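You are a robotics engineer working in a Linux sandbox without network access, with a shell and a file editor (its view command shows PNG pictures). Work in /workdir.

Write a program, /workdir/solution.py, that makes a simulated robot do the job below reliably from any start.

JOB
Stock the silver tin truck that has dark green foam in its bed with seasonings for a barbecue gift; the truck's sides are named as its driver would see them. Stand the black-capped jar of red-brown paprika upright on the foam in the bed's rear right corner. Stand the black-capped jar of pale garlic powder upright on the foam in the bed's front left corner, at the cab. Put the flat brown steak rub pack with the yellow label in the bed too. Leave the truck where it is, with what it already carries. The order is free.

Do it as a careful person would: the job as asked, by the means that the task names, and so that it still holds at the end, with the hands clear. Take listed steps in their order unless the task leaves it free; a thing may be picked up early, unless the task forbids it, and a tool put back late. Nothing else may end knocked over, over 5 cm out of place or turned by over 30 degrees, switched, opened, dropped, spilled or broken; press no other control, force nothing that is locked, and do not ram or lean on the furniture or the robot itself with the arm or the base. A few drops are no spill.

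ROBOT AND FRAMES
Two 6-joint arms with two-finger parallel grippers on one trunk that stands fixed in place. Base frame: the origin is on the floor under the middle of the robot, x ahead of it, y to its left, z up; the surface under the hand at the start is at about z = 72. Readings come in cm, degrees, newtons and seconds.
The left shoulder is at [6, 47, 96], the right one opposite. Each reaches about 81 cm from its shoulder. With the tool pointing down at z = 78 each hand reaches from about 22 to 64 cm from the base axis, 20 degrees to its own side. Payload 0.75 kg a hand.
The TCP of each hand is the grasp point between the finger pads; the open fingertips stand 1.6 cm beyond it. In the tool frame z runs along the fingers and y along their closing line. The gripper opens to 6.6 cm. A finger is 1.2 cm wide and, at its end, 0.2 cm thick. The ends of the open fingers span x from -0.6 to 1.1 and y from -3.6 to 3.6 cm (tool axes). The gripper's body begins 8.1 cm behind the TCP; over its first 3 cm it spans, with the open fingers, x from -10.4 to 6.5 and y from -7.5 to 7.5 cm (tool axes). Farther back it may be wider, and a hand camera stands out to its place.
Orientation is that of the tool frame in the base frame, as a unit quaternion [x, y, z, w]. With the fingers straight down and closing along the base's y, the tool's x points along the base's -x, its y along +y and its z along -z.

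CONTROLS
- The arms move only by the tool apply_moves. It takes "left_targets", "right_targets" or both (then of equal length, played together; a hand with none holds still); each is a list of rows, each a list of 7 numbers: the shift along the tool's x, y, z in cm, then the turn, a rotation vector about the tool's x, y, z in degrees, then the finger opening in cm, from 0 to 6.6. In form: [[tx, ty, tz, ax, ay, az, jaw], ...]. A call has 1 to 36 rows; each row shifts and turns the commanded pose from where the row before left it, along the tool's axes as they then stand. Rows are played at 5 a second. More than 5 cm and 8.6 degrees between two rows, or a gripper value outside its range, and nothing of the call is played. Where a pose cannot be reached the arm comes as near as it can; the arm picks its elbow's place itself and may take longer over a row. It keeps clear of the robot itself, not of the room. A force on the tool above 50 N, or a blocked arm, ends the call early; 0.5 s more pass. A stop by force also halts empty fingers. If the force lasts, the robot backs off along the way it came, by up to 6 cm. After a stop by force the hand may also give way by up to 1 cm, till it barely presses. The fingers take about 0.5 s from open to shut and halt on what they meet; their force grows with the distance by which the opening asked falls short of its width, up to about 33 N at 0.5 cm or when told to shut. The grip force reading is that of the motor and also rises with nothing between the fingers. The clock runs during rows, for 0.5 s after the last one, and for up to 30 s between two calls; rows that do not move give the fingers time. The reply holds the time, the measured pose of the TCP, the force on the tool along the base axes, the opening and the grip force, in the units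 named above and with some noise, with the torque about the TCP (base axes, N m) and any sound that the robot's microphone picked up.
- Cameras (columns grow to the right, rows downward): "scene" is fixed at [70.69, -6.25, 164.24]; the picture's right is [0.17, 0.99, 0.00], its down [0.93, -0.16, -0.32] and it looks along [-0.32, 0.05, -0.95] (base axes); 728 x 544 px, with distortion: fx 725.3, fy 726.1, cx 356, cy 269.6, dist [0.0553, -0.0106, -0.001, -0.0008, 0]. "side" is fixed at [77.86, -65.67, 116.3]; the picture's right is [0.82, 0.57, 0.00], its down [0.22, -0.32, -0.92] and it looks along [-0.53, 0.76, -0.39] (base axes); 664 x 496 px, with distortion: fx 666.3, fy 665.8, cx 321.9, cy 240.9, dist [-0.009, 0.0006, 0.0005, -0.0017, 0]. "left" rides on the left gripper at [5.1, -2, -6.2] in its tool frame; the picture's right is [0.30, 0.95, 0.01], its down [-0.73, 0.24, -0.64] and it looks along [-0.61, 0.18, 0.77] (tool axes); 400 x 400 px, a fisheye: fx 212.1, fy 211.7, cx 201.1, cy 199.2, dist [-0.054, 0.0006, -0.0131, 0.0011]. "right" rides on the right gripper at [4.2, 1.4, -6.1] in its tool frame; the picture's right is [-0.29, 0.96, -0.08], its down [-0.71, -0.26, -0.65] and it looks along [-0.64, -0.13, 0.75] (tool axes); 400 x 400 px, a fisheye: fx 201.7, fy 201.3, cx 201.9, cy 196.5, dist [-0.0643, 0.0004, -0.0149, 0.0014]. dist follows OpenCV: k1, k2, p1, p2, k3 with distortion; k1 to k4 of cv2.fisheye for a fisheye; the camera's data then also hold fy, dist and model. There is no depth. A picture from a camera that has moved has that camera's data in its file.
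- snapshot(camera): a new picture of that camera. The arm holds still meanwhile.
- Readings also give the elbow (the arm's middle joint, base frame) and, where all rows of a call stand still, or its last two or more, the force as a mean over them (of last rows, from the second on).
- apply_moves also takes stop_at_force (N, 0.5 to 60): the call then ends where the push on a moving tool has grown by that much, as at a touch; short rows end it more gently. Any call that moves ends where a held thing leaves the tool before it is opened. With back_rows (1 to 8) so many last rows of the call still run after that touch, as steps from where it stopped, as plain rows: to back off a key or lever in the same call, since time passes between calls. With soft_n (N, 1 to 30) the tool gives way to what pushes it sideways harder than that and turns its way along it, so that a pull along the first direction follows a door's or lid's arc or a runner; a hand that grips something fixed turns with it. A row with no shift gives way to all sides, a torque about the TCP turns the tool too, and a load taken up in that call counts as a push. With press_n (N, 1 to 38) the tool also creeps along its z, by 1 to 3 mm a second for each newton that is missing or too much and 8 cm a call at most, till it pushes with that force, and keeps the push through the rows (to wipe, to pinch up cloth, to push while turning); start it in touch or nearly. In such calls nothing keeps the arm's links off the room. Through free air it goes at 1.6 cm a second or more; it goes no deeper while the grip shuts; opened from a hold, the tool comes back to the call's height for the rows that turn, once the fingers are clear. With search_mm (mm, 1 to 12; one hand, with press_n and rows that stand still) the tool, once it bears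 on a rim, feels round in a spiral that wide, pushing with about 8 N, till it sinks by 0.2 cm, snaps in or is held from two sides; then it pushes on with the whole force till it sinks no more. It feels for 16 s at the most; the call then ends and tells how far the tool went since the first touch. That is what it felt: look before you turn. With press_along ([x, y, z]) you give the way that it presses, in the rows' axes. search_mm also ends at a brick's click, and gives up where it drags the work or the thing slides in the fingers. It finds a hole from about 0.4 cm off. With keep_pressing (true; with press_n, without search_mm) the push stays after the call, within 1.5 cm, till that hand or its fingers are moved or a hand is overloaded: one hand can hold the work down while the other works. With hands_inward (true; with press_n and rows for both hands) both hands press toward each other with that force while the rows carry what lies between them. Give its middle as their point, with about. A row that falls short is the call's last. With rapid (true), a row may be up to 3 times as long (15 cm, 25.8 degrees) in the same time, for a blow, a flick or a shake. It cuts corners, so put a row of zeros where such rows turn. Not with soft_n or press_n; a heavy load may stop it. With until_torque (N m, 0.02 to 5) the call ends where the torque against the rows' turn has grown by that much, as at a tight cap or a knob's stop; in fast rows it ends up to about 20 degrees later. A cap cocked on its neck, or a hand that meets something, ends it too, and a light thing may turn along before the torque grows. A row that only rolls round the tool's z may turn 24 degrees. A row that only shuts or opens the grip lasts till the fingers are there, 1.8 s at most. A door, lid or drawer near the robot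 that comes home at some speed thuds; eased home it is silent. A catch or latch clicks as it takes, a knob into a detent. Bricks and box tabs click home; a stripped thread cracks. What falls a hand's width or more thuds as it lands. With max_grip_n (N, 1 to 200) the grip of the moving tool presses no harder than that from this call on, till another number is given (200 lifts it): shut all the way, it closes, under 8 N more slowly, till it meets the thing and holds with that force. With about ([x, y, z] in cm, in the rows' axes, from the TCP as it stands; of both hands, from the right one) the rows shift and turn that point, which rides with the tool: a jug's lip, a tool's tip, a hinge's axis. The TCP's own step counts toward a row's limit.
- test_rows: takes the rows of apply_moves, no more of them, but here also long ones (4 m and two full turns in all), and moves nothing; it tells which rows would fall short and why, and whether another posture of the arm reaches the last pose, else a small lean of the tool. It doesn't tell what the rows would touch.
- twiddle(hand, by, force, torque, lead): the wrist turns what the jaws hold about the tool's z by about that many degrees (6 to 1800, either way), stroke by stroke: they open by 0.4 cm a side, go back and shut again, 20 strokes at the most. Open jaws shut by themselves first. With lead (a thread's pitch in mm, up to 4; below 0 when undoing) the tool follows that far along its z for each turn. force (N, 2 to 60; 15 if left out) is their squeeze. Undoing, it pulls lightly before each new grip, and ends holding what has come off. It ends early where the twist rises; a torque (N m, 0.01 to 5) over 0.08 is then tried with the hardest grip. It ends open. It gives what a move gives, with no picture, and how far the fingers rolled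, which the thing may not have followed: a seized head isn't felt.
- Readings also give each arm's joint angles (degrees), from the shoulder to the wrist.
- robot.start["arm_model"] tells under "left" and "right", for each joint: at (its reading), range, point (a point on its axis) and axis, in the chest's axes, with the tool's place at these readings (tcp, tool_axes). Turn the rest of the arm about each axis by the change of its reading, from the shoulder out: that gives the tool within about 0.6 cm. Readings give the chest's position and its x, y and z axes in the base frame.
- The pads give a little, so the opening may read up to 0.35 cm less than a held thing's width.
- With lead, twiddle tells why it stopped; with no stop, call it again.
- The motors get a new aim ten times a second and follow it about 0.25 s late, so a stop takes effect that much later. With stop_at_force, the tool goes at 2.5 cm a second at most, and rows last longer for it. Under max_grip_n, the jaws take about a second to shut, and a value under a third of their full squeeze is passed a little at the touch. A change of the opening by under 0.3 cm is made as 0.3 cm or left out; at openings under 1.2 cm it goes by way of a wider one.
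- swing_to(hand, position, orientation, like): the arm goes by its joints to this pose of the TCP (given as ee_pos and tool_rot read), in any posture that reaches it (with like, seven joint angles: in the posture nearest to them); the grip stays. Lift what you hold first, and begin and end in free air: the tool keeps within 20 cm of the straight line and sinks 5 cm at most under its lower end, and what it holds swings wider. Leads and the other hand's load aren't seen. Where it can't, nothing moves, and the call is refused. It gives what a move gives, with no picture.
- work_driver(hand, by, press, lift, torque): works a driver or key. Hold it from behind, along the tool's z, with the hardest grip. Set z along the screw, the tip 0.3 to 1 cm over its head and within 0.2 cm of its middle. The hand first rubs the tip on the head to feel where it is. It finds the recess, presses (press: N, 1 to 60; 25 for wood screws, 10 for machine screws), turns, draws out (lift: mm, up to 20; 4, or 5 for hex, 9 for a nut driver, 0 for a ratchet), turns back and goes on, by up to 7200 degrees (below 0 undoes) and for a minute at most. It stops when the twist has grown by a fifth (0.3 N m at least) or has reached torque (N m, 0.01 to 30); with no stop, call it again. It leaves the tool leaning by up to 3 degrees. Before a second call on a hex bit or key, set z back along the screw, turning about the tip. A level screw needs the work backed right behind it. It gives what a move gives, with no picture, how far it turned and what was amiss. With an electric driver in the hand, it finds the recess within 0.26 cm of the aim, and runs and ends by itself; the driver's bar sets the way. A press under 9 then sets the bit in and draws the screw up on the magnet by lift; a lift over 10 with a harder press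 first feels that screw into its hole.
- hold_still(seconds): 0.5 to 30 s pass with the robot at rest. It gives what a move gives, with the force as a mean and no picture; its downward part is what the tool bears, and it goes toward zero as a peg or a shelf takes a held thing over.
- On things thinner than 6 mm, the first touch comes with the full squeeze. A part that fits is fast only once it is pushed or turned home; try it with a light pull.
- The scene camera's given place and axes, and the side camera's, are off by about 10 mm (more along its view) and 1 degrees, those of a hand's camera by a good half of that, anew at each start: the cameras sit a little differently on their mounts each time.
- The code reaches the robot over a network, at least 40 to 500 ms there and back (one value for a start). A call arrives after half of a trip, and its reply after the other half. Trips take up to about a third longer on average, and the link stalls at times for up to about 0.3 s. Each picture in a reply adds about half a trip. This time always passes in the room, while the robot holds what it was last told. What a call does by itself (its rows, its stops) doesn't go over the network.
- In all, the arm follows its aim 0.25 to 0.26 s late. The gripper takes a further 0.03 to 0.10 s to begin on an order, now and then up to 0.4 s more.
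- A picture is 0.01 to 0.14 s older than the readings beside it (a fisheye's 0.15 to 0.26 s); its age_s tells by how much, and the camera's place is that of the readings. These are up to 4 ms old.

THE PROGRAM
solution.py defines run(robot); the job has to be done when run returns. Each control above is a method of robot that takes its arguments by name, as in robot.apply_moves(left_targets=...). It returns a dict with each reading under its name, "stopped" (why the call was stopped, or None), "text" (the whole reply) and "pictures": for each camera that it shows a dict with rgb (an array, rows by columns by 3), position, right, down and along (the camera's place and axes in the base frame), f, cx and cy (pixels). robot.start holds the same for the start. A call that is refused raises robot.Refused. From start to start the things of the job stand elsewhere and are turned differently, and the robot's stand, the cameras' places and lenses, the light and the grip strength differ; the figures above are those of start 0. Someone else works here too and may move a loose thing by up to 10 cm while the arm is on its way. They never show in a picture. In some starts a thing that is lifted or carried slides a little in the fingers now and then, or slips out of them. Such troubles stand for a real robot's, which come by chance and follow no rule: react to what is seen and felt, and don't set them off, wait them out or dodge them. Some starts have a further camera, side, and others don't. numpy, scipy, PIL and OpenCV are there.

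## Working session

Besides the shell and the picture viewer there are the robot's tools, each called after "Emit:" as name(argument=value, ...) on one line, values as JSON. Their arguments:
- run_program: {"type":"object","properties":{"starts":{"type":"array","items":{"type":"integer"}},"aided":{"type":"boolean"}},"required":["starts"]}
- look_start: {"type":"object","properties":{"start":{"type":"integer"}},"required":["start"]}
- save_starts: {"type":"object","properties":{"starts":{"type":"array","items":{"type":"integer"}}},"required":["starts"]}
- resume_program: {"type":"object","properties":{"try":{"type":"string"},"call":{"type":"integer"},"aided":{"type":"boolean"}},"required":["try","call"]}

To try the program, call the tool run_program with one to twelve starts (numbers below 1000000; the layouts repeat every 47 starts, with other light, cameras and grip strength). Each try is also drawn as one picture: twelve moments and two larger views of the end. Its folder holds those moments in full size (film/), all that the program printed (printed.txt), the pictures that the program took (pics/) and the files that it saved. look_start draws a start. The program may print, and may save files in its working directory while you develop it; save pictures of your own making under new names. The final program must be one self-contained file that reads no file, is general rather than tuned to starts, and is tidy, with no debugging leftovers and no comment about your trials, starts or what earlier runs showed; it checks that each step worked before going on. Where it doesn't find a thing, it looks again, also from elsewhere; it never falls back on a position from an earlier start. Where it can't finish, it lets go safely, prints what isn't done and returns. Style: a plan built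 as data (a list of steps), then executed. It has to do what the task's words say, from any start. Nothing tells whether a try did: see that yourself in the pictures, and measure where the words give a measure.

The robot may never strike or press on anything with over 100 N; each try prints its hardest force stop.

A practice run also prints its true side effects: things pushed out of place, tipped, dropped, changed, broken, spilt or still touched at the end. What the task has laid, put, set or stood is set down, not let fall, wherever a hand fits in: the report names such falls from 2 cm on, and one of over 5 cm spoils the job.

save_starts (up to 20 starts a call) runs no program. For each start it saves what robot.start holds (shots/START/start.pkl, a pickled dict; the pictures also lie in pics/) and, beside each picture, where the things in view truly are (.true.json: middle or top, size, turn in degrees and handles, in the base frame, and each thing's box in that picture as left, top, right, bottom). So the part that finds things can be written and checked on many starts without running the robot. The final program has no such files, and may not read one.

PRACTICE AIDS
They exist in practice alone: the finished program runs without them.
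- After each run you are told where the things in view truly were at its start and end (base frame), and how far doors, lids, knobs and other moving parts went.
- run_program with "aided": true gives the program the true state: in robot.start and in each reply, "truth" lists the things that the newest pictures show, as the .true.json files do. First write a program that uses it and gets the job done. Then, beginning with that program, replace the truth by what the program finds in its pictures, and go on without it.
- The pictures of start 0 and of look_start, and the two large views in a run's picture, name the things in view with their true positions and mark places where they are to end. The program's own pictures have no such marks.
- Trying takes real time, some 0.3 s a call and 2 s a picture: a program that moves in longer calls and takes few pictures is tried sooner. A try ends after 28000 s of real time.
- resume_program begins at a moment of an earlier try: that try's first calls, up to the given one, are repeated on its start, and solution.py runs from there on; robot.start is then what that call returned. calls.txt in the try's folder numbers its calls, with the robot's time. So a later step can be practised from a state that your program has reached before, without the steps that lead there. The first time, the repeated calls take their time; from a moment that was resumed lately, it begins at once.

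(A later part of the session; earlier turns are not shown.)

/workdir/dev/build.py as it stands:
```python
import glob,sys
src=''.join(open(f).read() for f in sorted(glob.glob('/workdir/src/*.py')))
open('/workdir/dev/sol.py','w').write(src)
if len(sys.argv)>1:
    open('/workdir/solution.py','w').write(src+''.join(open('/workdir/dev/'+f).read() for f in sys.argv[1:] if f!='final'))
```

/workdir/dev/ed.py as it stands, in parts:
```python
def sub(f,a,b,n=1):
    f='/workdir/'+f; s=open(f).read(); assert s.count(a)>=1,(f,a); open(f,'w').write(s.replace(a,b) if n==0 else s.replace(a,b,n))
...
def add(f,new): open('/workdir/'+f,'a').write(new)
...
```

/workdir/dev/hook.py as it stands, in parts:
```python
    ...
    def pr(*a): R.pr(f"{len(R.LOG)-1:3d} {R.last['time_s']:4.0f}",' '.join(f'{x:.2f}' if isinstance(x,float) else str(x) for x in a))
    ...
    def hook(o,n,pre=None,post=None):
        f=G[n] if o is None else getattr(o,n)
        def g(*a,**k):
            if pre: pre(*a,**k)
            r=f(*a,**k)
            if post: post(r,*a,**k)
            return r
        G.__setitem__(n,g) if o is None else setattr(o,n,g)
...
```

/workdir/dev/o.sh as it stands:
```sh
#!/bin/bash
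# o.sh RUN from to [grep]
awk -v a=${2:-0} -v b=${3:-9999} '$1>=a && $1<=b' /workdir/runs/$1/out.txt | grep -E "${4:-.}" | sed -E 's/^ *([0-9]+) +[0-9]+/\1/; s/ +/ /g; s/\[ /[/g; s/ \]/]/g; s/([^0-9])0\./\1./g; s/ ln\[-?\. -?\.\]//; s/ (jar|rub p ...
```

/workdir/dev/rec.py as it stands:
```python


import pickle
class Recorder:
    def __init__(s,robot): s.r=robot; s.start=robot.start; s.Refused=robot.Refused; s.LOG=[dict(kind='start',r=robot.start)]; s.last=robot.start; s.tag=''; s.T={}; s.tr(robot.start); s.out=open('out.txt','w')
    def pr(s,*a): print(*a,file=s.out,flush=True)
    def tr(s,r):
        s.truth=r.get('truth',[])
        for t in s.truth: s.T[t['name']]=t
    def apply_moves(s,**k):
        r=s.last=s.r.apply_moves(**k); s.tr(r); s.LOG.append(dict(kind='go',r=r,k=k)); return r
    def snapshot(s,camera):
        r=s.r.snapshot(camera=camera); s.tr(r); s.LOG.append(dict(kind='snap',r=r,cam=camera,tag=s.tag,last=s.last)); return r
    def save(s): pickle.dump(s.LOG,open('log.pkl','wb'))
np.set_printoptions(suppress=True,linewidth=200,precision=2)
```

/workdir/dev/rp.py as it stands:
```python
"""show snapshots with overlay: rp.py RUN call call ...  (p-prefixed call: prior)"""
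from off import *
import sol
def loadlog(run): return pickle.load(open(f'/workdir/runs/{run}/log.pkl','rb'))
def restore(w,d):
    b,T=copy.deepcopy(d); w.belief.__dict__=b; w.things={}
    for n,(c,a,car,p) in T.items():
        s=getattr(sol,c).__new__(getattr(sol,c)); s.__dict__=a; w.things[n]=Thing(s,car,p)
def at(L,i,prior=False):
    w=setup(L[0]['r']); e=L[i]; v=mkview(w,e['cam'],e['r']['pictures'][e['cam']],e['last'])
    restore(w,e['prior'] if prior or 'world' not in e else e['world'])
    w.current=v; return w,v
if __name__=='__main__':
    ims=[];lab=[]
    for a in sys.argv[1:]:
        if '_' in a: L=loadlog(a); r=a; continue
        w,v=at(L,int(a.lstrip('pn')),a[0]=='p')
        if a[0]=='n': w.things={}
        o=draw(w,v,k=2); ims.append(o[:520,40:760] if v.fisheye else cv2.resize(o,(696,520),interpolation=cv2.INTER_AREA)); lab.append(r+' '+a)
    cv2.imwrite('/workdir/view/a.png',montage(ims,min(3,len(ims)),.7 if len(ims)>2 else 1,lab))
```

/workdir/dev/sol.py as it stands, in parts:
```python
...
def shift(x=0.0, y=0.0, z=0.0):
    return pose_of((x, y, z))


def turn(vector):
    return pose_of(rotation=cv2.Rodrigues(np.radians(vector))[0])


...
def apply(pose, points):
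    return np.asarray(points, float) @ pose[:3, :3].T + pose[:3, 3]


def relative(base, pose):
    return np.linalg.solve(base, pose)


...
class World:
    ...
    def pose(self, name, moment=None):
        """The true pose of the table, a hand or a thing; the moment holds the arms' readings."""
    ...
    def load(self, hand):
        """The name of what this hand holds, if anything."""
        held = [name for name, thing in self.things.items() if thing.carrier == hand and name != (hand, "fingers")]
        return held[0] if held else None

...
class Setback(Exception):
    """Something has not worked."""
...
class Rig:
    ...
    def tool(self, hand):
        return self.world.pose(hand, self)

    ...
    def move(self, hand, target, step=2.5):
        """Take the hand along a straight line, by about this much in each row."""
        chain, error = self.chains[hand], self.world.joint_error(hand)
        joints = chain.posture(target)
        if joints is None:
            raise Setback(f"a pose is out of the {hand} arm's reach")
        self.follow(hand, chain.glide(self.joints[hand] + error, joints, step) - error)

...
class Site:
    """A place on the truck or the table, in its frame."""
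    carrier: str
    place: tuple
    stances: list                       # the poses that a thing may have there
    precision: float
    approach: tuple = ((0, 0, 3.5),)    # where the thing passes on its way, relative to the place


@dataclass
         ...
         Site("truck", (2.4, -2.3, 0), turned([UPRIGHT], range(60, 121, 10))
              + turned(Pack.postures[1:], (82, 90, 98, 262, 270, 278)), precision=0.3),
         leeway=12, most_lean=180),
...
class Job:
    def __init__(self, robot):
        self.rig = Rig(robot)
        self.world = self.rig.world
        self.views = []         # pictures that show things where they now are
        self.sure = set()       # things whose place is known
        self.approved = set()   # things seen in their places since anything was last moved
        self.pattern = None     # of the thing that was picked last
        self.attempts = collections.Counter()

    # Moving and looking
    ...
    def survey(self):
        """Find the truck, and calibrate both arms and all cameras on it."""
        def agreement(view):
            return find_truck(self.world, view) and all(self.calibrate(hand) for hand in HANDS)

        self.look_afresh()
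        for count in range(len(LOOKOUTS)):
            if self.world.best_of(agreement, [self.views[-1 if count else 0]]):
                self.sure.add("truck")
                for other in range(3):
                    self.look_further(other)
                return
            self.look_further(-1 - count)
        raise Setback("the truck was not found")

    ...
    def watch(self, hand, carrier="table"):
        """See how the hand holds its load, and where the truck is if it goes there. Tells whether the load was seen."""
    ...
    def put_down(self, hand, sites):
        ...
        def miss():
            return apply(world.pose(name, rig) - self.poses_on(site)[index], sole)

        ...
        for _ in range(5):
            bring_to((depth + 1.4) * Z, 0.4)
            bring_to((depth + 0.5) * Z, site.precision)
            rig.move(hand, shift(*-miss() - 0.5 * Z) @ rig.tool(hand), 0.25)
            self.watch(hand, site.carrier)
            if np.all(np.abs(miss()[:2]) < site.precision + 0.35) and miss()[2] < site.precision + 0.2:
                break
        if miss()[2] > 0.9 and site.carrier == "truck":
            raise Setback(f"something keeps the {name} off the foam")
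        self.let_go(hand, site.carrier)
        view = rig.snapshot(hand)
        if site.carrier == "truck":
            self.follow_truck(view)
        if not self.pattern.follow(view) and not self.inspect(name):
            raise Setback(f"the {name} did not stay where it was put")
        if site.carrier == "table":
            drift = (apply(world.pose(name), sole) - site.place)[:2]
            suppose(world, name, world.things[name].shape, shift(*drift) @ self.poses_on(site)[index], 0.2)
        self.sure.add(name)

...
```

```bash
cd /workdir && cat > /tmp/t2.py <<'E'
import pickle,sys,glob,numpy as np
for f in sorted(glob.glob('/workdir/runs/0[12]*/log.pkl')):
    if int(f.split('/')[-2][:3])<12: continue
    try: L=pickle.load(open(f,'rb'))
    except Exception as e: continue
    P=[np.array(t['top']) for e in L for t in e['r'].get('truth',[]) if t['name']=='gift truck bed']
    if P: print(f.split('/')[-2].replace('_start',':'),round(np.linalg.norm(P[-1]-P[0]),1),end='; ')
E
python3 /tmp/t2.py; du -sh runs; df -h . | tail -1
```

```text
014:16 0.7; 014:19 0.5; 014:2 0.4; 014:29 0.0; 014:32 0.3; 014:4 0.7; 014:5 0.3; 014:9 0.7; 016:11 0.2; 016:114 0.5; 016:17 0.2; 016:21 0.2; 016:27 0.2; 016:6 0.3; 019:11 0.7; 019:13 2.2; 019:24 0.2; 019:26 0.3; 019:3 0.3; 019:7 2.6; 020:11 0.2; 020:13 0.9; 020:24 0.2; 020:26 0.2; 020:3 0.2; 020:7 0.7; 022:141 0.8; 022:142 0.7; 022:145 0.3; 022:146 0.2; 022:149 0.3; 022:165 0.2; 026:149 0.2; 026:153 2.0; 026:155 1.1; 026:159 0.7; 026:164 0.2; 026:171 0.3; 027:244 0.2; 027:33 0.2; 027:64 0.3; 027:98 0.2; 5.5G	runs
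/dev/vda        252G  8.3G   73G  11% /
```

```bash
cd /workdir/dev && cp -r ../src src_027 && cat ed.py && python3 - <<'E'
from ed import *
sub(H,'''    approach: tuple = ((0, 0, 3.5),)    # where the thing passes on its way, relative to the place
''','''    approach: tuple = ((0, 0, 3.5),)    # where the thing passes on its way, relative to the place
    tugs: int = 0                       # how often the thing, once down, may draw a truck that has rolled back a little
''')
sub(H,'''(82, 90, 98, 262, 270, 278)), precision=0.3),''','''(82, 90, 98, 262, 270, 278)), precision=0.3, tugs=4),''')
sub(H,'''        self.attempts = collections.Counter()
''','''        self.berth = None       # where the truck was found
        self.attempts = collections.Counter()
''')
sub(H,'''                self.sure.add("truck")
''','''                self.sure.add("truck")
                self.berth = self.world.pose("truck")
''')
sub(H,'''            raise Setback(f"something keeps the {name} off the foam")
''','''            raise Setback(f"something keeps the {name} off the foam")
        for _ in range(site.tugs):
            rolled = relative(self.berth, world.pose("truck"))[0, 3]
            if abs(rolled) > 1 and np.linalg.norm(miss()) < 0.8:
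                rig.move(hand, shift(*-np.sign(rolled) * self.berth[:3, 0] - 0.3 * Z) @ rig.tool(hand), 0.25)
                self.watch(hand, "truck")
''')
E
cat > tow.py <<'E'
def extra(R,S):
    def off(r,j): j.berth=j.berth@shift(-2.2); pr('FAULT berth')
    hook(Job,'survey',post=off)
    hook(Job,'watch',post=lambda r,j,h,c='table':c=='truck' and pr('rolled',float(relative(j.berth,j.world.pose('truck'))[0,3]),R.T['gift truck bed']['top']))
    if int(R.start['left_ee_pos'][0]*100)%2 or True:
        ft=find_truck
        globals()['find_truck']=lambda w,v:0.0 if v.camera=='scene' else ft(w,v)
E
python3 build.py rec.py hook.py tow.py
```

```text
def sub(f,a,b,n=1):
    f='/workdir/'+f; s=open(f).read(); assert s.count(a)>=1,(f,a); open(f,'w').write(s.replace(a,b) if n==0 else s.replace(a,b,n))
def between(f,a,b,new):
    """replace from the start of a up to (not including) b; b None = to the end"""
    f='/workdir/'+f; s=open(f).read(); i=s.index(a); j=len(s) if b is None else s.index(b,i+len(a)); open(f,'w').write(s[:i]+new+s[j:])
def add(f,new): open('/workdir/'+f,'a').write(new)
A,B,C,D,E_,F,G,H=[f'src/{n}.py' for n in 'a_geometry b_shapes c_view d_world e_finder f_rig g_planner h_job'.split()]
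```

Emit:
run_program(starts=[153,189,196,203], aided=true)

```text
start 153: the program ran to its end; ended at 690 s after 240 calls; force stops 0; side effects: shred was pushed out of place; picture: runs/028_start153/film.png
truly, at the start (base frame, cm): paprika jar middle [46.8, -10.8, 77.5], turned -2.0 degrees; truck bed's rear right corner top [46.3, 22.9, 77.2], turned -71.0 degrees; garlic jar middle [36.6, 32.8, 77.4], turned -38.0 degrees; truck bed's front left corner top [54.7, 14.1, 77.0], turned -71.0 degrees; steak rub pack middle [33.2, -4.0, 77.3], turned 69.0 degrees; gift truck bed top [50.3, 18.7, 77.5], turned -71.0 degrees; jar cap middle [36.6, 32.8, 81.4], turned -38.0 degrees; jar cap middle [46.8, -10.8, 81.6], turned -2.0 degrees; paper shred tuft middle [52.5, 25.2, 78.0]; lemon candy bar middle [52.9, 22.4, 80.0], turned 82.0 degrees; cocoa candy bar middle [53.5, 20.8, 80.0], turned 82.0 degrees; gift truck front right wheel middle [48.8, 2.6, 75.4], turned to 0.0 degrees (shut 0.0, open 360.0); gift truck rear right wheel middle [42.6, 20.7, 75.4], turned to 0.0 degrees (shut 0.0, open 360.0); gift truck rear left wheel middle [55.2, 25.0, 75.4], turned to 0.0 degrees (shut 0.0, open 360.0); floral foam block middle [50.3, 18.7, 76.0], turned -71.0 degrees; stick-on gift bow middle [47.6, 53.1, 73.9], turned -123.0 degrees
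truly, at the end (base frame, cm): paprika jar middle [46.0, 25.5, 81.8], turned 64.0 degrees; truck bed's rear right corner top [46.1, 25.4, 77.2], turned -73.0 degrees; garlic jar middle [54.2, 16.3, 81.5], turned -8.0 degrees; truck bed's front left corner top [54.2, 16.3, 77.0], turned -73.0 degrees; steak rub pack middle [48.6, 18.1, 81.9], turned 166.0 degrees; gift truck bed top [50.0, 21.0, 77.5], turned -73.0 degrees; jar cap middle [45.8, 25.5, 85.9], turned 64.0 degrees; stick-on gift bow middle [47.6, 53.1, 73.9], turned -123.0 degrees; paper shred tuft middle [52.4, 27.5, 78.0]; lemon candy bar middle [52.6, 24.7, 80.0], turned -132.0 degrees; wooden heart middle [54.3, -36.2, 73.2], turned -10.0 degrees; cocoa candy bar middle [53.1, 23.0, 80.0], turned -132.0 degrees; gift truck rear right wheel middle [42.3, 23.2, 75.4], turned to -52.4 degrees (shut 0.0, open 360.0); gift truck rear left wheel middle [55.0, 27.2, 75.4], turned to -45.9 degrees (shut 0.0, open 360.0); jar cap middle [54.2, 16.3, 85.5], turned -8.0 degrees; box lid middle [52.8, 74.2, 81.6], turned -130.0 degrees
truly, parts that move: gift truck front right wheel turns from 0 (shut) to 360 (open) degrees: 0 at the start, -61.6 to 5.7 on the way, -61.6 at the end; gift truck rear right wheel turns from 0 (shut) to 360 (open) degrees: 0 at the start, -52.4 to 14.8 on the way, -52.4 at the end; gift truck rear left wheel turns from 0 (shut) to 360 (open) degrees: 0 at the start, -45.9 to 5.9 on the way, -45.9 at the end
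Setback: the steak rub pack has shifted in the fingers.

start 189: the program ran to its end; ended at 506 s after 197 calls; force stops 0; side effects: none; picture: runs/028_start189/film.png
truly, at the start (base frame, cm): paprika jar middle [38.9, -26.3, 74.9], turned 164.0 degrees; truck bed's rear right corner top [49.5, 7.9, 75.0], turned -98.0 degrees; garlic jar middle [40.2, 28.9, 75.2], turned -133.0 degrees; truck bed's front left corner top [52.8, -3.5, 74.8], turned -98.0 degrees; steak rub pack middle [30.6, -25.0, 75.2], turned 174.0 degrees; gift truck bed top [51.1, 2.5, 75.3], turned -98.0 degrees; jar cap middle [40.2, 28.9, 79.0], turned -133.0 degrees; gift truck rear right wheel middle [45.3, 7.6, 73.2], turned to 0.0 degrees (shut 0.0, open 360.0); lemon candy bar middle [55.0, 4.5, 77.7], turned -5.0 degrees; jar cap middle [38.9, -26.3, 78.4], turned 164.0 degrees; cocoa candy bar middle [54.7, 2.8, 77.7], turned -1.0 degrees; paper shred tuft middle [56.1, 7.2, 75.7]; floral foam block middle [51.1, 2.5, 73.8], turned -98.0 degrees; paper shred tuft middle [54.1, -0.6, 75.9]; gift truck rear left wheel middle [58.1, 5.7, 73.2], turned to 0.0 degrees (shut 0.0, open 360.0); tin gift truck middle [50.3, -2.7, 77.0], turned -98.0 degrees
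truly, at the end (base frame, cm): paprika jar middle [49.4, 8.0, 79.0], turned -102.0 degrees; truck bed's rear right corner top [49.5, 7.6, 75.0], turned -98.0 degrees; garlic jar middle [52.9, -3.7, 79.2], turned 121.0 degrees; truck bed's front left corner top [52.8, -3.7, 74.8], turned -98.0 degrees; steak rub pack middle [48.5, 1.4, 79.6], turned -159.0 degrees; gift truck bed top [51.1, 2.2, 75.3], turned -98.0 degrees; wooden heart middle [41.1, -49.6, 71.1], turned -49.0 degrees; stick-on gift bow middle [49.9, 42.1, 71.8], turned -60.0 degrees; mint candy bar middle [43.1, -35.8, 71.4], turned -117.0 degrees; glue gun switch middle [58.6, -61.8, 79.9], slid to 0.0 (shut 0.0, open 0.8); wooden heart middle [52.5, -50.3, 71.1], turned -111.0 degrees; cherry candy bar middle [53.2, -39.9, 71.4], turned -89.0 degrees; hot glue stick middle [60.1, -61.2, 78.9], turned 52.0 degrees; hot glue stick middle [63.6, -45.8, 76.1], turned -165.0 degrees; hot glue stick middle [64.7, -43.8, 76.1], turned 106.0 degrees; hot glue gun middle [57.9, -62.2, 75.7], turned 25.0 degrees
truly, parts that move: gift truck rear right wheel turns from 0 (shut) to 360 (open) degrees: 0 at the start, 0 to 5.7 on the way, 5.7 at the end; gift truck rear left wheel turns from 0 (shut) to 360 (open) degrees: 0 at the start, -1.8 to 5.6 on the way, 5.6 at the end; gift truck front right wheel turns from 0 (shut) to 360 (open) degrees: 0 at the start, 0 to 5.7 on the way, 5.7 at the end; gift truck front left wheel turns from 0 (shut) to 360 (open) degrees: 0 at the start, -1.8 to 5.7 on the way, 5.7 at the end; glue gun switch slides from 0 (shut) to 8 (open) mm: 0 at the start, 0 to 0 on the way, 0 at the end

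start 196: the program ran to its end; ended at 560 s after 193 calls; force stops 0; side effects: shred was pushed out of place; picture: runs/028_start196/film.png
truly, at the start (base frame, cm): paprika jar middle [47.1, -23.1, 76.9], turned 77.0 degrees; truck bed's rear right corner top [43.5, 12.4, 77.0], turned -85.0 degrees; garlic jar middle [41.4, 23.6, 77.2], turned -25.0 degrees; truck bed's front left corner top [49.8, 1.7, 76.8], turned -85.0 degrees; steak rub pack middle [22.2, -16.9, 77.3], turned -63.0 degrees; gift truck bed top [46.5, 7.3, 77.3], turned -85.0 degrees; jar cap middle [41.4, 23.6, 81.2], turned -25.0 degrees; lemon candy bar middle [49.9, 10.4, 79.9], turned 12.0 degrees; gift truck rear right wheel middle [39.4, 11.1, 75.2], turned to 0.0 degrees (shut 0.0, open 360.0); cocoa candy bar middle [50.1, 8.6, 79.9], turned 18.0 degrees; paper shred tuft middle [50.3, 13.3, 77.8]; floral foam block middle [46.5, 7.3, 75.8], turned -85.0 degrees; paper shred tuft middle [52.2, 4.8, 79.5]; jar cap middle [47.1, -23.1, 80.7], turned 77.0 degrees; gift truck front right wheel middle [41.2, -8.2, 75.2], turned to 0.0 degrees (shut 0.0, open 360.0); gift truck rear left wheel middle [52.8, 12.4, 75.2], turned to 0.0 degrees (shut 0.0, open 360.0)
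truly, at the end (base frame, cm): paprika jar middle [43.5, 13.7, 81.3], turned 165.0 degrees; truck bed's rear right corner top [43.5, 13.5, 77.0], turned -85.0 degrees; garlic jar middle [49.7, 2.8, 81.3], turned -117.0 degrees; truck bed's front left corner top [49.7, 2.8, 76.8], turned -85.0 degrees; steak rub pack middle [44.6, 6.4, 81.9], turned -145.0 degrees; gift truck bed top [46.4, 8.6, 77.3], turned -85.0 degrees; wooden heart middle [40.2, -50.1, 72.9], turned -110.0 degrees; hot glue stick middle [53.7, -56.8, 78.2], turned 164.0 degrees; mint candy bar middle [43.9, -39.9, 73.2], turned -98.0 degrees; hot glue stick middle [55.8, -55.6, 78.2], turned 74.0 degrees; wooden heart middle [47.0, -51.3, 72.9], turned -103.0 degrees; hot glue stick middle [54.9, -58.9, 78.2], turned -106.0 degrees; stick-on gift bow middle [52.5, 49.4, 73.7], turned -104.0 degrees; hot glue stick middle [56.9, -57.7, 78.2], turned -16.0 degrees; cherry candy bar middle [53.8, -43.9, 73.2], turned -127.0 degrees; paper shred tuft middle [48.6, -32.7, 73.6]
truly, parts that move: gift truck rear right wheel turns from 0 (shut) to 360 (open) degrees: 0 at the start, -28.1 to 5.6 on the way, -28.1 at the end; gift truck front right wheel turns from 0 (shut) to 360 (open) degrees: 0 at the start, -28 to 5.6 on the way, -28 at the end; gift truck rear left wheel turns from 0 (shut) to 360 (open) degrees: 0 at the start, -28.1 to 5.6 on the way, -28.1 at the end; gift truck front left wheel turns from 0 (shut) to 360 (open) degrees: 0 at the start, 0 to 5.6 on the way, 5.6 at the end

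start 203: the program ran to its end; ended at 570 s after 199 calls; force stops 0; side effects: none; picture: runs/028_start203/film.png
truly, at the start (base frame, cm): paprika jar middle [43.2, -15.9, 77.5], turned 80.0 degrees; truck bed's rear right corner top [45.3, 16.6, 77.1], turned -87.0 degrees; garlic jar middle [37.8, 35.5, 77.3], turned -10.0 degrees; truck bed's front left corner top [50.9, 5.7, 76.9], turned -87.0 degrees; steak rub pack middle [35.8, -13.7, 77.1], turned 58.0 degrees; gift truck bed top [47.9, 11.4, 77.4], turned -87.0 degrees; jar cap middle [37.8, 35.5, 81.3], turned -10.0 degrees; jar cap middle [43.2, -15.9, 81.6], turned 80.0 degrees; gift truck front right wheel middle [41.9, -3.7, 75.3], turned to 0.0 degrees (shut 0.0, open 360.0); lemon candy bar middle [51.5, 14.3, 79.9], turned 45.0 degrees; paper shred tuft middle [52.0, 17.1, 77.9]; tin gift truck middle [48.2, 6.1, 79.2], turned -87.0 degrees; cocoa candy bar middle [51.5, 12.5, 79.9], turned 45.0 degrees; gift truck rear right wheel middle [41.1, 15.5, 75.3], turned to 0.0 degrees (shut 0.0, open 360.0); gift truck rear left wheel middle [54.4, 16.1, 75.3], turned to 0.0 degrees (shut 0.0, open 360.0); floral foam block middle [47.9, 11.4, 75.9], turned -87.0 degrees
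truly, at the end (base frame, cm): paprika jar middle [45.1, 18.3, 81.8], turned 41.0 degrees; truck bed's rear right corner top [45.2, 18.3, 77.1], turned -88.0 degrees; garlic jar middle [50.7, 7.4, 81.4], turned -121.0 degrees; truck bed's front left corner top [50.8, 7.4, 76.9], turned -88.0 degrees; steak rub pack middle [46.0, 11.0, 81.6], turned 152.0 degrees; gift truck bed top [47.9, 13.1, 77.4], turned -87.0 degrees; wooden heart middle [48.3, -46.0, 73.1], turned -20.0 degrees; stick-on gift bow middle [45.9, 58.6, 73.8], turned -80.0 degrees; jar cap middle [45.0, 18.4, 85.9], turned 41.0 degrees; mint candy bar middle [48.3, -29.5, 73.4], turned -60.0 degrees; hot glue stick middle [64.2, -42.2, 78.3], turned -158.0 degrees; hot glue stick middle [67.0, -52.6, 81.1], turned 57.0 degrees; wooden heart middle [58.0, -40.0, 73.1], turned -85.0 degrees; hot glue stick middle [65.1, -40.1, 78.3], turned 113.0 degrees; hot glue stick middle [66.5, -43.1, 78.3], turned -67.0 degrees; hot glue gun middle [64.9, -53.8, 77.9], turned 31.0 degrees
truly, parts that move: gift truck front right wheel turns from 0 (shut) to 360 (open) degrees: 0 at the start, -39.4 to 16.8 on the way, -39.4 at the end; gift truck rear right wheel turns from 0 (shut) to 360 (open) degrees: 0 at the start, -39.4 to 16.8 on the way, -39.4 at the end; gift truck rear left wheel turns from 0 (shut) to 360 (open) degrees: 0 at the start, -39.3 to 16.8 on the way, -39.3 at the end; gift truck front left wheel turns from 0 (shut) to 360 (open) degrees: 0 at the start, 0 to 0 on the way, 0 at the end; glue gun trigger turns from 0 (shut) to 26 (open) degrees: -0 at the start, -0 to -0 on the way, -0 at the end
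```

```bash
cd /workdir/dev && cat > sh.py <<'E'
import pickle,sys,numpy as np
from sol import *
for run in sys.argv[1:]:
    print('==',run)
    L=pickle.load(open(f'/workdir/runs/{run}/log.pkl','rb'))
    seen=[]; B=None
    for i,e in enumerate(L):
        T=e['r'].get('truth',[])
        for t in T:
            if t['name']=='gift truck bed': B=np.linalg.inv(shift(*t['top'])@turn(t['yaw']*Z))
        for t in T:
            if 'shred' in t['name'] and B is not None:
                p=apply(B,t['centre'])
                if abs(p[0])<15 and abs(p[1])<20 and p[0]>-3 and not any(np.linalg.norm(p-q)<0.5 for q in seen[-1:]):
                    seen.append(p); print(i,e['kind'],p.round(1),t['size'],t.get('tilt'))
E
python3 sh.py 028_start153 028_start196 028_start189 028_start203 026_start153; for s in 153 196 189 203; do echo == $s; W=130 ./o.sh 028_start$s 0 999 '> [a-z]|!!|find truck|cal '|tr '\n' ';' ; W=130 ./o.sh 028_start$s 0 999 'rolled' | tail -6; done
```

```text
== 028_start153
== 153
0 > survey;10 find truck [. . . . .] [.];15 find truck [.41 .47 .45 .47 .42] [-.15];28 cal left .90 [.66];43 cal right .85 [.7];58 > locate steak;66 > locate paprika;71 > locate garlic;79 > pick garlic;92 > put_down left;116 > let_go left truck;120 > pick paprika;137 > put_down left;148 > let_go left truck;152 > pick steak;170 > put_down left;174 !! the steak has shifted in the fingers;175 > put_down left;187 > let_go left table;191 > pick steak;203 > put_down left;220 > let_go left truck;224 > review garlic;229 > review paprika;234 > review steak;209 rolled 2.66 [50.7, 18.4, 77.5]
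211 rolled 2.67 [50.7, 18.4, 77.5]
214 rolled 3.04 [50.8, 18.0, 77.5]
216 rolled 2.34 [50.6, 18.7, 77.5]
218 rolled 1.45 [50.4, 19.6, 77.5]
220 rolled .75 [50.1, 20.3, 77.5]
== 196
0 > survey;9 find truck [. . . . .] [.];14 find truck [.59 .61 .6 .62 .6] [1.7];27 cal left .90 [.78];41 cal right .76 [.6];56 > locate steak;65 > locate paprika;71 > locate garlic;78 > pick garlic;90 > put_down left;109 > let_go left truck;113 > pick paprika;128 > put_down right;139 > let_go right truck;143 > pick steak;157 > put_down right;171 > let_go right truck;175 > review garlic;182 > review paprika;187 > review steak;160 rolled 2.09 [46.5, 7.1, 77.3]
162 rolled 2.09 [46.5, 7.1, 77.3]
164 rolled 2.11 [46.5, 7.1, 77.3]
167 rolled 2.05 [46.5, 7.1, 77.3]
169 rolled 1.95 [46.5, 7.2, 77.3]
171 rolled .96 [46.4, 8.4, 77.3]
== 189
0 > survey;10 find truck [. . . . .] [.];15 find truck [.67 .51 .67 .65 .25] [-2.59];27 cal left .81 [-2.28];42 cal right .73 [-2.61];57 > locate steak;66 > locate paprika;72 > locate garlic;79 > pick garlic;93 > put_down left;111 > let_go left truck;115 > pick paprika;131 > put_down right;145 > let_go right truck;149 > pick steak;163 > put_down right;175 > let_go right truck;179 > review garlic;184 > review paprika;191 > review steak;145 rolled 1.87 [51.1, 2.3, 75.3]
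166 rolled 2.00 [51.1, 2.2, 75.3]
168 rolled 2.00 [51.1, 2.2, 75.3]
170 rolled 1.99 [51.1, 2.2, 75.3]
173 rolled 1.94 [51.1, 2.3, 75.3]
175 rolled 1.93 [51.1, 2.3, 75.3]
== 203
0 > survey;8 find truck [. . . . .] [.];13 find truck [.48 .49 .53 .56 .57] [1.46];26 cal left .89 [.83];40 cal right .81 [.58];55 > locate steak;63 > locate paprika;68 > locate garlic;76 > pick garlic;90 > put_down left;113 > let_go left truck;117 > pick paprika;133 > put_down left;144 > let_go left truck;148 > pick steak;163 > put_down right;177 > let_go right truck;181 > review garlic;188 > review paprika;193 > review steak;166 rolled 2.73 [48.0, 10.7, 77.4]
168 rolled 2.67 [48.0, 10.7, 77.4]
170 rolled 2.68 [48.0, 10.7, 77.4]
173 rolled 2.67 [48.0, 10.7, 77.4]
175 rolled 1.60 [47.9, 11.8, 77.4]
177 rolled .79 [47.9, 13.0, 77.4]Traceback (most recent call last):
  File "/workdir/dev/sh.py", line 15, in <module>
    seen.append(p); print(i,e['kind'],p.round(1),t['size'],t.get('tilt'))
                                                 ~^^^^^^^^
KeyError: 'size'
```

```bash
cd /workdir/dev && sed -i "s/t\['size'\],t.get('tilt')/t.get('foot_top_z')/" sh.py && python3 sh.py 028_start153 028_start196 028_start189 028_start203 026_start153 | head -120
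```

```text
== 028_start153
13 go [3.  5.4 2.1] None
13 go [ 3.  10.5 -4.5] None
14 go [3.  5.4 2.1] None
14 go [ 3.  10.5 -4.5] None
15 snap [3.  5.4 2.1] None
15 snap [ 3.  10.5 -4.5] None
16 go [3.  5.4 2.1] None
16 go [ 3.  10.5 -4.5] None
17 go [3.  5.4 2.1] None
17 go [ 3.  10.5 -4.5] None
18 snap [3.  5.4 2.1] None
18 snap [ 3.  10.5 -4.5] None
19 go [3.  5.4 2.1] None
19 go [ 3.  10.5 -4.5] None
20 go [3.  5.4 2.1] None
20 go [ 3.  10.5 -4.5] None
21 snap [3.  5.4 2.1] None
21 snap [ 3.  10.5 -4.5] None
22 go [3.  5.4 2.1] None
22 go [ 3.  10.5 -4.5] None
23 snap [3.  5.4 2.1] None
23 snap [ 3.  10.5 -4.5] None
24 go [3.  5.4 2.1] None
27 go [ 3.  10.5 -4.5] None
28 snap [3.  5.4 2.1] None
28 snap [ 3.  10.5 -4.5] None
29 go [3.  5.4 2.1] None
29 go [ 3.  10.5 -4.5] None
31 go [3.  5.4 2.1] None
80 go [ 3.  10.5 -4.5] None
81 go [3.  5.4 2.1] None
81 go [ 3.  10.5 -4.5] None
82 go [3.  5.4 2.1] None
82 go [ 3.  10.5 -4.5] None
83 snap [3.  5.4 2.1] None
83 snap [ 3.  10.5 -4.5] None
84 go [3.  5.4 2.1] None
84 go [ 3.  10.5 -4.5] None
85 snap [3.  5.4 2.1] None
85 snap [ 3.  10.5 -4.5] None
86 go [3.  5.4 2.1] None
86 go [ 3.  10.5 -4.5] None
87 snap [3.  5.4 2.1] None
87 snap [ 3.  10.5 -4.5] None
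88 go [3.  5.4 2.1] None
88 go [ 3.  10.5 -4.5] None
89 go [3.  5.4 2.1] None
89 go [ 3.  10.5 -4.5] None
90 go [3.  5.4 2.1] None
90 go [ 3.  10.5 -4.5] None
91 go [3.  5.4 2.1] None
91 go [ 3.  10.5 -4.5] None
92 snap [3.  5.4 2.1] None
92 snap [ 3.  10.5 -4.5] None
93 go [3.  5.4 2.1] None
102 go [ 3.  10.5 -4.5] None
103 snap [3.  5.4 2.1] None
103 snap [ 3.  10.5 -4.5] None
104 go [3.  5.4 2.1] None
104 go [ 3.  10.5 -4.5] None
105 snap [3.  5.4 2.1] None
105 snap [ 3.  10.5 -4.5] None
106 go [3.  5.4 2.1] None
106 go [ 3.  10.5 -4.5] None
107 snap [3.  5.4 2.1] None
107 snap [ 3.  10.5 -4.5] None
108 go [3.  5.4 2.1] None
108 go [ 3.  10.5 -4.5] None
109 go [3.  5.4 2.1] None
109 go [ 3.  10.5 -4.5] None
110 go [3.  5.4 2.1] None
110 go [ 3.  10.5 -4.5] None
111 go [3.  5.4 2.1] None
111 go [ 3.  10.5 -4.5] None
112 go [3.  5.4 2.1] None
112 go [ 3.  10.5 -4.5] None
113 go [3.  5.4 2.1] None
113 go [ 3.  10.5 -4.5] None
114 go [3.  5.4 2.1] None
114 go [ 3.  10.5 -4.5] None
115 go [3.  5.4 2.1] None
115 go [ 2.8 10.5 -4.5] None
116 snap [3.  5.4 2.1] None
116 snap [ 2.8 10.5 -4.5] None
117 go [3.  5.4 2.1] None
117 go [ 2.8 10.5 -4.5] None
118 go [3.  5.4 2.1] None
118 go [ 2.8 10.5 -4.5] None
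119 go [3.  5.4 2.1] None
119 go [ 2.8 10.5 -4.5] None
120 snap [3.  5.4 2.1] None
120 snap [ 2.8 10.5 -4.5] None
121 go [3.  5.4 2.1] None
121 go [ 2.8 10.5 -4.5] None
122 go [3.  5.4 2.1] None
147 go [ 2.4 10.3 -4.5] None
148 snap [3.  5.4 2.1] None
148 snap [ 2.4 10.3 -4.5] None
149 go [3.  5.4 2.1] None
149 go [ 2.4 10.3 -4.5] None
150 go [3.  5.4 2.1] None
221 go [2.5 4.1 0.8] None
== 028_start196
0 start [3.  5.5 2.2] None
8 go [ 6.9 11.1 -4.6] None
9 snap [3.  5.5 2.2] None
13 go [ 0.9 18.3 -3.7] None
13 go [ 6.9 11.1 -4.6] None
14 snap [3.  5.5 2.2] None
14 snap [ 0.9 18.3 -3.7] None
14 snap [ 6.9 11.1 -4.6] None
15 go [3.  5.5 2.2] None
15 go [ 0.9 18.3 -3.7] None
16 go [3.  5.5 2.2] None
19 go [ 6.9 11.1 -4.6] None
20 snap [3.  5.5 2.2] None
20 snap [ 6.9 11.1 -4.6] None
21 go [3.  5.5 2.2] None
38 go [ 6.9 11.1 -4.6] None
```

```bash
cd /workdir/dev && cat > sh.py <<'E'
import pickle,sys,numpy as np
from sol import *
for run in sys.argv[1:]:
    L=pickle.load(open(f'/workdir/runs/{run}/log.pkl','rb'))
    seen=[]; B=None; out=[]
    for i,e in enumerate(L):
        T=e['r'].get('truth',[]); fresh=False
        for t in T:
            if t['name']=='gift truck bed': B=np.linalg.inv(shift(*t['top'])@turn(t['yaw']*Z)); fresh=True
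        for t in T:
            if 'shred' in t['name'] and fresh:
                p=apply(B,t['centre']); w=np.array(t['centre'])
                if abs(p[0])<25 and abs(p[1])<14 and not any(np.linalg.norm(p-q)<0.5 or np.linalg.norm(w-v)<0.3 for q,v in seen):
                    seen.append((p,w)); out.append(f"{i}{'T' if 'tuft' in t['name'] else 's'}({p[0]:.1f} {p[1]:.1f} {p[2]:.1f})")
    print(run,*out)
E
python3 sh.py 028_start153 028_start196 028_start189 028_start203 026_start153; python3 - <<'E'
import pickle
for r in('028_start153','028_start196'):
    L=pickle.load(open(f'/workdir/runs/{r}/log.pkl','rb')); print([(i,e['cam'][0]) for i,e in enumerate(L) if e['kind']=='snap'][-14:])
E
cat ../runs/028_start196/printed.txt; ls ../runs/028_start196 ../runs/028_start196/film
```

```text
028_start153 0T(-5.4 4.2 0.5) 13T(3.0 5.4 2.1) 13s(3.0 10.5 -4.5) 221T(2.5 4.1 0.8)
028_start196 0T(-5.6 4.3 0.5) 0T(3.0 5.5 2.2) 8s(6.9 11.1 -4.6) 172T(2.5 3.8 0.8)
028_start189 0T(-5.4 4.3 0.4) 0T(2.7 3.4 0.6) 14T(-9.7 11.7 -3.6) 14s(-2.5 6.8 -4.3) 20s(-4.2 10.0 -4.4)
028_start203 0T(-5.5 4.4 0.5) 1T(3.1 5.4 2.1) 11s(-2.2 10.6 -4.5)
026_start153 0T(-5.4 4.2 0.5) 8T(3.0 5.4 2.1) 11s(3.0 10.5 -4.5)
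[(207, 'l'), (209, 'l'), (211, 'l'), (214, 'l'), (216, 'l'), (218, 'l'), (220, 'l'), (224, 'l'), (227, 'l'), (229, 'l'), (232, 'l'), (234, 'l'), (236, 'l'), (238, 'l')]
[(157, 'r'), (160, 'r'), (162, 'r'), (164, 'r'), (167, 'r'), (169, 'r'), (171, 'r'), (175, 'r'), (180, 'l'), (182, 'l'), (185, 'l'), (187, 'l'), (189, 'l'), (191, 'l')]
../runs/028_start196:
calls.txt
film
film.png
log.pkl
out.txt
pics
printed.txt
solution.py

../runs/028_start196/film:
00_0s.png
01_19s.png
02_49s.png
03_73s.png
04_101s.png
05_134s.png
06_170s.png
07_238s.png
08_298s.png
09_371s.png
10_459s.png
11_560s.png
```

```bash
cd /workdir/dev && python3 rp.py 028_start196 n109 n182 n191 028_start153 n120 n227 n238 2>&1 | tail -3; python3 - <<'E'
import pickle
for r in('028_start153','028_start196'):
    L=pickle.load(open(f'/workdir/runs/{r}/log.pkl','rb')); s={}
    for i,e in enumerate(L):
        for t in e['r'].get('truth',[]):
            if 'shred' in t['name']: s.setdefault((t['name'],tuple(t['centre'])),[]).append(i)
    for k,v in s.items(): print(r,k,v[0],v[-1])
E
```

```text
028_start153 ('paper shred tuft', (52.5, 25.2, 78.0)) 0 114
028_start153 ('paper shred tuft', (58.7, -15.6, 73.9)) 2 203
028_start153 ('paper shred tuft', (56.4, 17.6, 79.6)) 13 114
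028_start153 ('paper shred scrap', (61.2, 19.3, 73.0)) 13 149
028_start153 ('paper shred tuft', (56.5, 17.4, 79.6)) 115 146
028_start153 ('paper shred tuft', (52.6, 25.0, 78.0)) 115 146
028_start153 ('paper shred tuft', (53.0, 24.8, 78.0)) 147 147
028_start153 ('paper shred tuft', (56.8, 17.2, 79.6)) 147 212
028_start153 ('paper shred tuft', (53.0, 24.9, 78.0)) 148 212
028_start153 ('paper shred tuft', (56.9, 16.8, 79.6)) 213 214
028_start153 ('paper shred tuft', (53.1, 24.5, 78.0)) 213 214
028_start153 ('paper shred tuft', (56.7, 17.5, 79.6)) 215 216
028_start153 ('paper shred tuft', (52.9, 25.2, 78.0)) 215 216
028_start153 ('paper shred tuft', (56.4, 18.4, 79.6)) 217 218
028_start153 ('paper shred tuft', (52.7, 26.1, 78.0)) 217 218
028_start153 ('paper shred tuft', (56.2, 19.1, 79.6)) 219 220
028_start153 ('paper shred tuft', (52.5, 26.8, 78.0)) 219 220
028_start153 ('paper shred tuft', (54.7, 19.8, 78.3)) 221 239
028_start153 ('paper shred tuft', (52.4, 27.5, 78.0)) 221 240
028_start196 ('paper shred tuft', (50.3, 13.3, 77.8)) 0 107
028_start196 ('paper shred tuft', (52.2, 4.8, 79.5)) 0 107
028_start196 ('paper shred tuft', (48.6, -32.7, 73.6)) 3 193
028_start196 ('paper shred scrap', (58.2, 1.4, 72.7)) 8 128
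028_start196 ('paper shred tuft', (64.8, 8.0, 73.6)) 13 15
028_start196 ('paper shred tuft', (52.2, 4.7, 79.5)) 108 109
028_start196 ('paper shred tuft', (50.3, 13.1, 77.8)) 108 169
028_start196 ('paper shred tuft', (52.2, 4.5, 79.5)) 110 167
028_start196 ('paper shred tuft', (50.3, 13.0, 77.8)) 110 167
028_start196 ('paper shred tuft', (52.2, 4.6, 79.5)) 168 169
028_start196 ('paper shred tuft', (52.1, 5.8, 79.5)) 170 171
028_start196 ('paper shred tuft', (50.2, 14.3, 77.8)) 170 171
028_start196 ('paper shred tuft', (50.4, 6.4, 78.1)) 172 192
028_start196 ('paper shred tuft', (50.2, 14.5, 77.8)) 172 192
```

View /workdir/view/a.png

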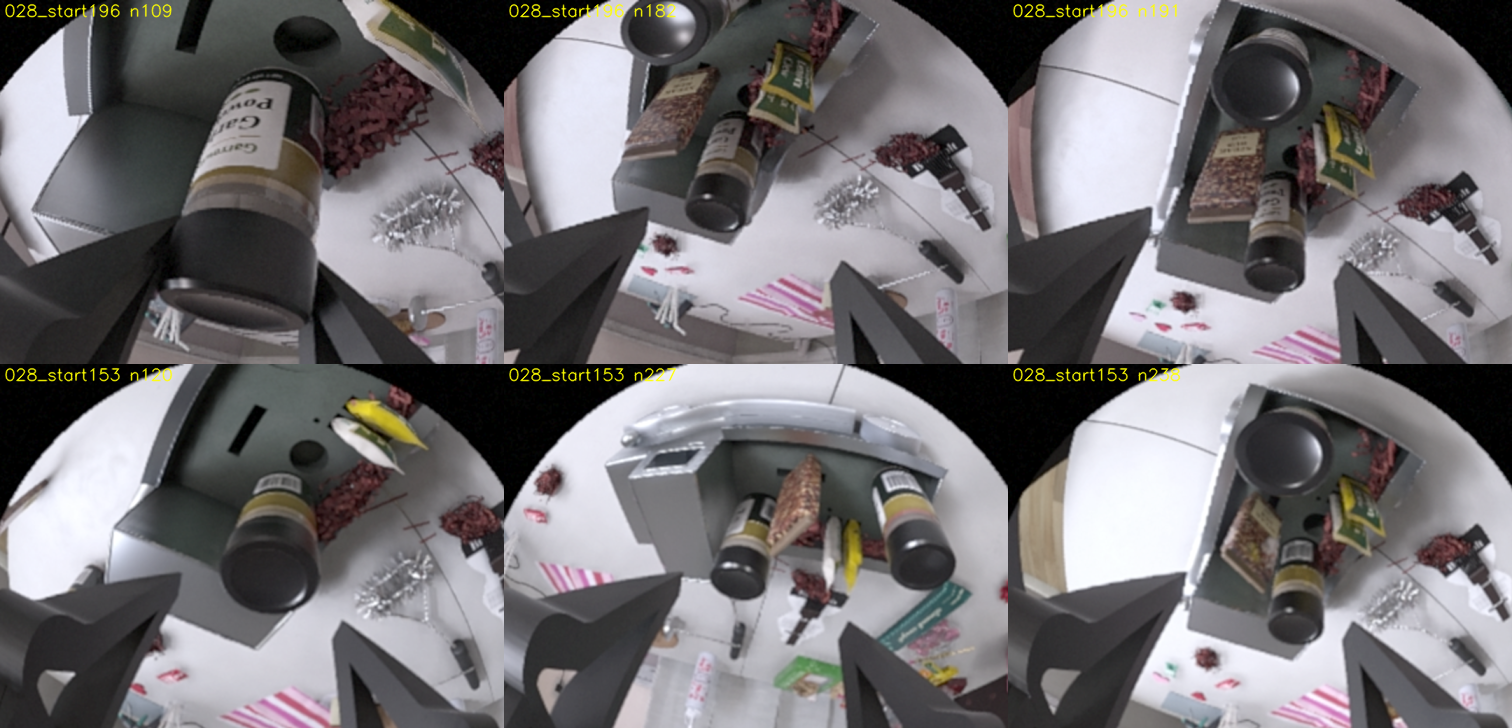

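```bash
cd /workdir/dev && cp src_027/*.py ../src/ && python3 build.py && python3 sh.py $(cd ../runs; ls -d 01[4-9]_* 02[0-7]_* | while read d; do [ -f $d/log.pkl ] && echo $d; done) 2>&1 | sed -E 's/ [0-9]+s\([^)]*\)//g; s/ [0-9]+T\(-[^)]*\)//g; s/_start/:/' | cut -c1-150; W=170 ./o.sh 028_start153 152 191
```

```text
014:16 1T(3.0 5.4 2.1) 98T(2.4 3.6 0.7)
014:19 0T(2.7 3.3 0.6) 121T(2.2 4.0 0.6)
014:2 0T(2.6 3.1 0.6) 98T(2.4 3.6 0.6)
014:29 0T(23.8 -1.2 -3.7) 0T(3.1 5.4 2.1)
014:32 2T(2.7 3.4 0.7) 92T(2.3 3.7 0.7)
014:4 0T(2.7 3.1 0.6) 96T(2.3 3.6 0.6)
014:5 0T(2.7 3.5 0.6) 94T(2.4 4.0 0.6)
014:9 1T(2.8 3.1 0.6) 94T(2.4 3.9 0.6)
015:104
015:114
015:116
015:119
015:120
015:122
015:123
015:125
016:11 0T(3.0 5.4 2.1)
016:114 0T(2.9 5.3 2.1) 132T(2.4 4.0 0.8)
016:17 0T(3.1 5.4 2.2)
016:21 0T(3.0 5.4 2.2)
016:27 0T(3.0 5.5 2.1)
016:6 1T(2.8 3.6 0.6)
019:11 0T(3.0 5.4 2.1)
019:13 0T(3.0 5.4 2.2) 320T(2.3 4.3 0.7)
019:24 0T(2.9 5.2 2.1) 119T(2.3 4.2 0.7)
019:26 0T(2.7 3.7 0.6) 166T(2.2 4.0 0.6)
019:3 0T(3.0 5.4 2.1) 104T(2.4 3.8 0.8)
019:7 0T(3.0 5.4 2.1) 274T(2.5 4.3 0.6)
020:11 0T(3.0 5.4 2.1)
020:13 0T(3.0 5.4 2.2) 240T(2.5 3.7 0.9)
020:24 0T(2.9 5.2 2.1)
020:26 0T(2.7 3.7 0.6) 140T(2.4 4.1 0.6)
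020:3 0T(3.0 5.4 2.1)
020:7 0T(3.0 5.4 2.1)
022:141 0T(3.0 5.4 2.1)
022:142 0T(2.7 3.1 0.6) 97T(2.4 3.6 0.6)
022:145 0T(2.7 3.1 0.6) 98T(2.2 3.7 0.6)
022:146 0T(2.7 3.5 0.6) 95T(2.3 3.9 0.6)
022:149 0T(3.0 5.5 2.2)
022:165 1T(2.9 5.2 2.1)
026:149 0T(3.0 5.5 2.2)
026:153 8T(3.0 5.4 2.1)
026:155 0T(24.5 0.6 -3.6) 2T(3.0 5.3 2.1)
026:159 0T(3.0 5.2 2.1)
026:164 0T(3.0 5.4 2.1) 170T(2.5 3.7 0.8)
026:171 0T(3.1 5.5 2.1)
027:244 0T(2.7 3.4 0.6)
027:33 0T(3.1 5.4 2.2)
027:64 8T(3.1 5.4 2.2)
027:98 0T(2.6 3.2 0.6) 103T(2.3 3.6 0.6)
152 pat pap .66 -> .85 [-. .1 .] [-1. -. -.] est[-5.23 -2.45 -.27] ln2 err[.12 -.13 .02] tilt2 low-.4
152 grip ste ideal .07 left 25 7.05 1.22
152 grip ste .15 left 25 7.05 1.22
152 > pick steak
157 trk ste l .49 [.49 .46 .46] est[16.27 -23.47 -4.55] ln0 err[.38 .1 .1] tilt0 low-4.6
158 settle [1.1 .3 -.2]
159 trk ste l .48 [.48 .5 .51] est[16.29 -23.45 -4.55] ln0 err[.39 .12 .1] tilt0 low-4.6
161 settle [-.3 1.8 -4.] [-.3 -.6 2.5]
162 trk ste l .46 [.46 .48 .47] est[16.26 -23.45 -4.55] ln0 err[.36 .11 .1] tilt0 low-4.6
166 settle [-. 2.4 -3.2] [-1.4 .3 -4.1] [2. -1.7 1.2] [.2 -.4 -.6]
170 pat ste .89 -> .97 [. -. -.] [-. . -.] est[16.47 -23.28 -2.6] ln1 err[.44 .18 .05] tilt1 low-2.6
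170 > put_down left
174 pat ste .38 LOST 2683 est[2.38 -2.2 8.16] ln0 err[.17 -.02 .01] tilt0 low8.1
174 trk ste l .00 [. .32 .33] est[2.38 -2.2 8.16] ln0 err[.17 -.02 .01] tilt0 low8.1
174 !! the steak has shifted in the fingers
175 > put_down left
179 pat ste .89 est[11.71 -24.39 3.39] ln0 err[.33 .04 .04] tilt0 low3.4
180 pat ste 1.00 est[11.71 -24.39 3.39] ln0 err[.33 .04 .04] tilt0 low3.4
181 settle [-2. -1.5 .3]
182 pat ste .97 est[11.72 -24.06 -1.09] ln0 err[.44 .1 .06] tilt0 low-1.1
183 settle [.5 .8 -.3]
184 pat ste .97 est[11.85 -24.37 -3.11] ln0 err[.43 .05 .04] tilt0 low-3.1
185 settle [-.3 .7 -.2]
187 pat ste .96 est[12.05 -24.17 -4.55] ln1 err[.41 .07 -.] tilt1 low-4.6
187 > let_go left table
191 pat ste .80 -> .92 [. . -.] [-. 1. .] est[12.05 -24.15 -4.56] ln0 err[.37 .15 .09] tilt0 low-4.6
191 grip ste ideal .07 left 25 7.05 1.21
191 grip ste .14 left 25 7.05 1.21
191 > pick steak
```

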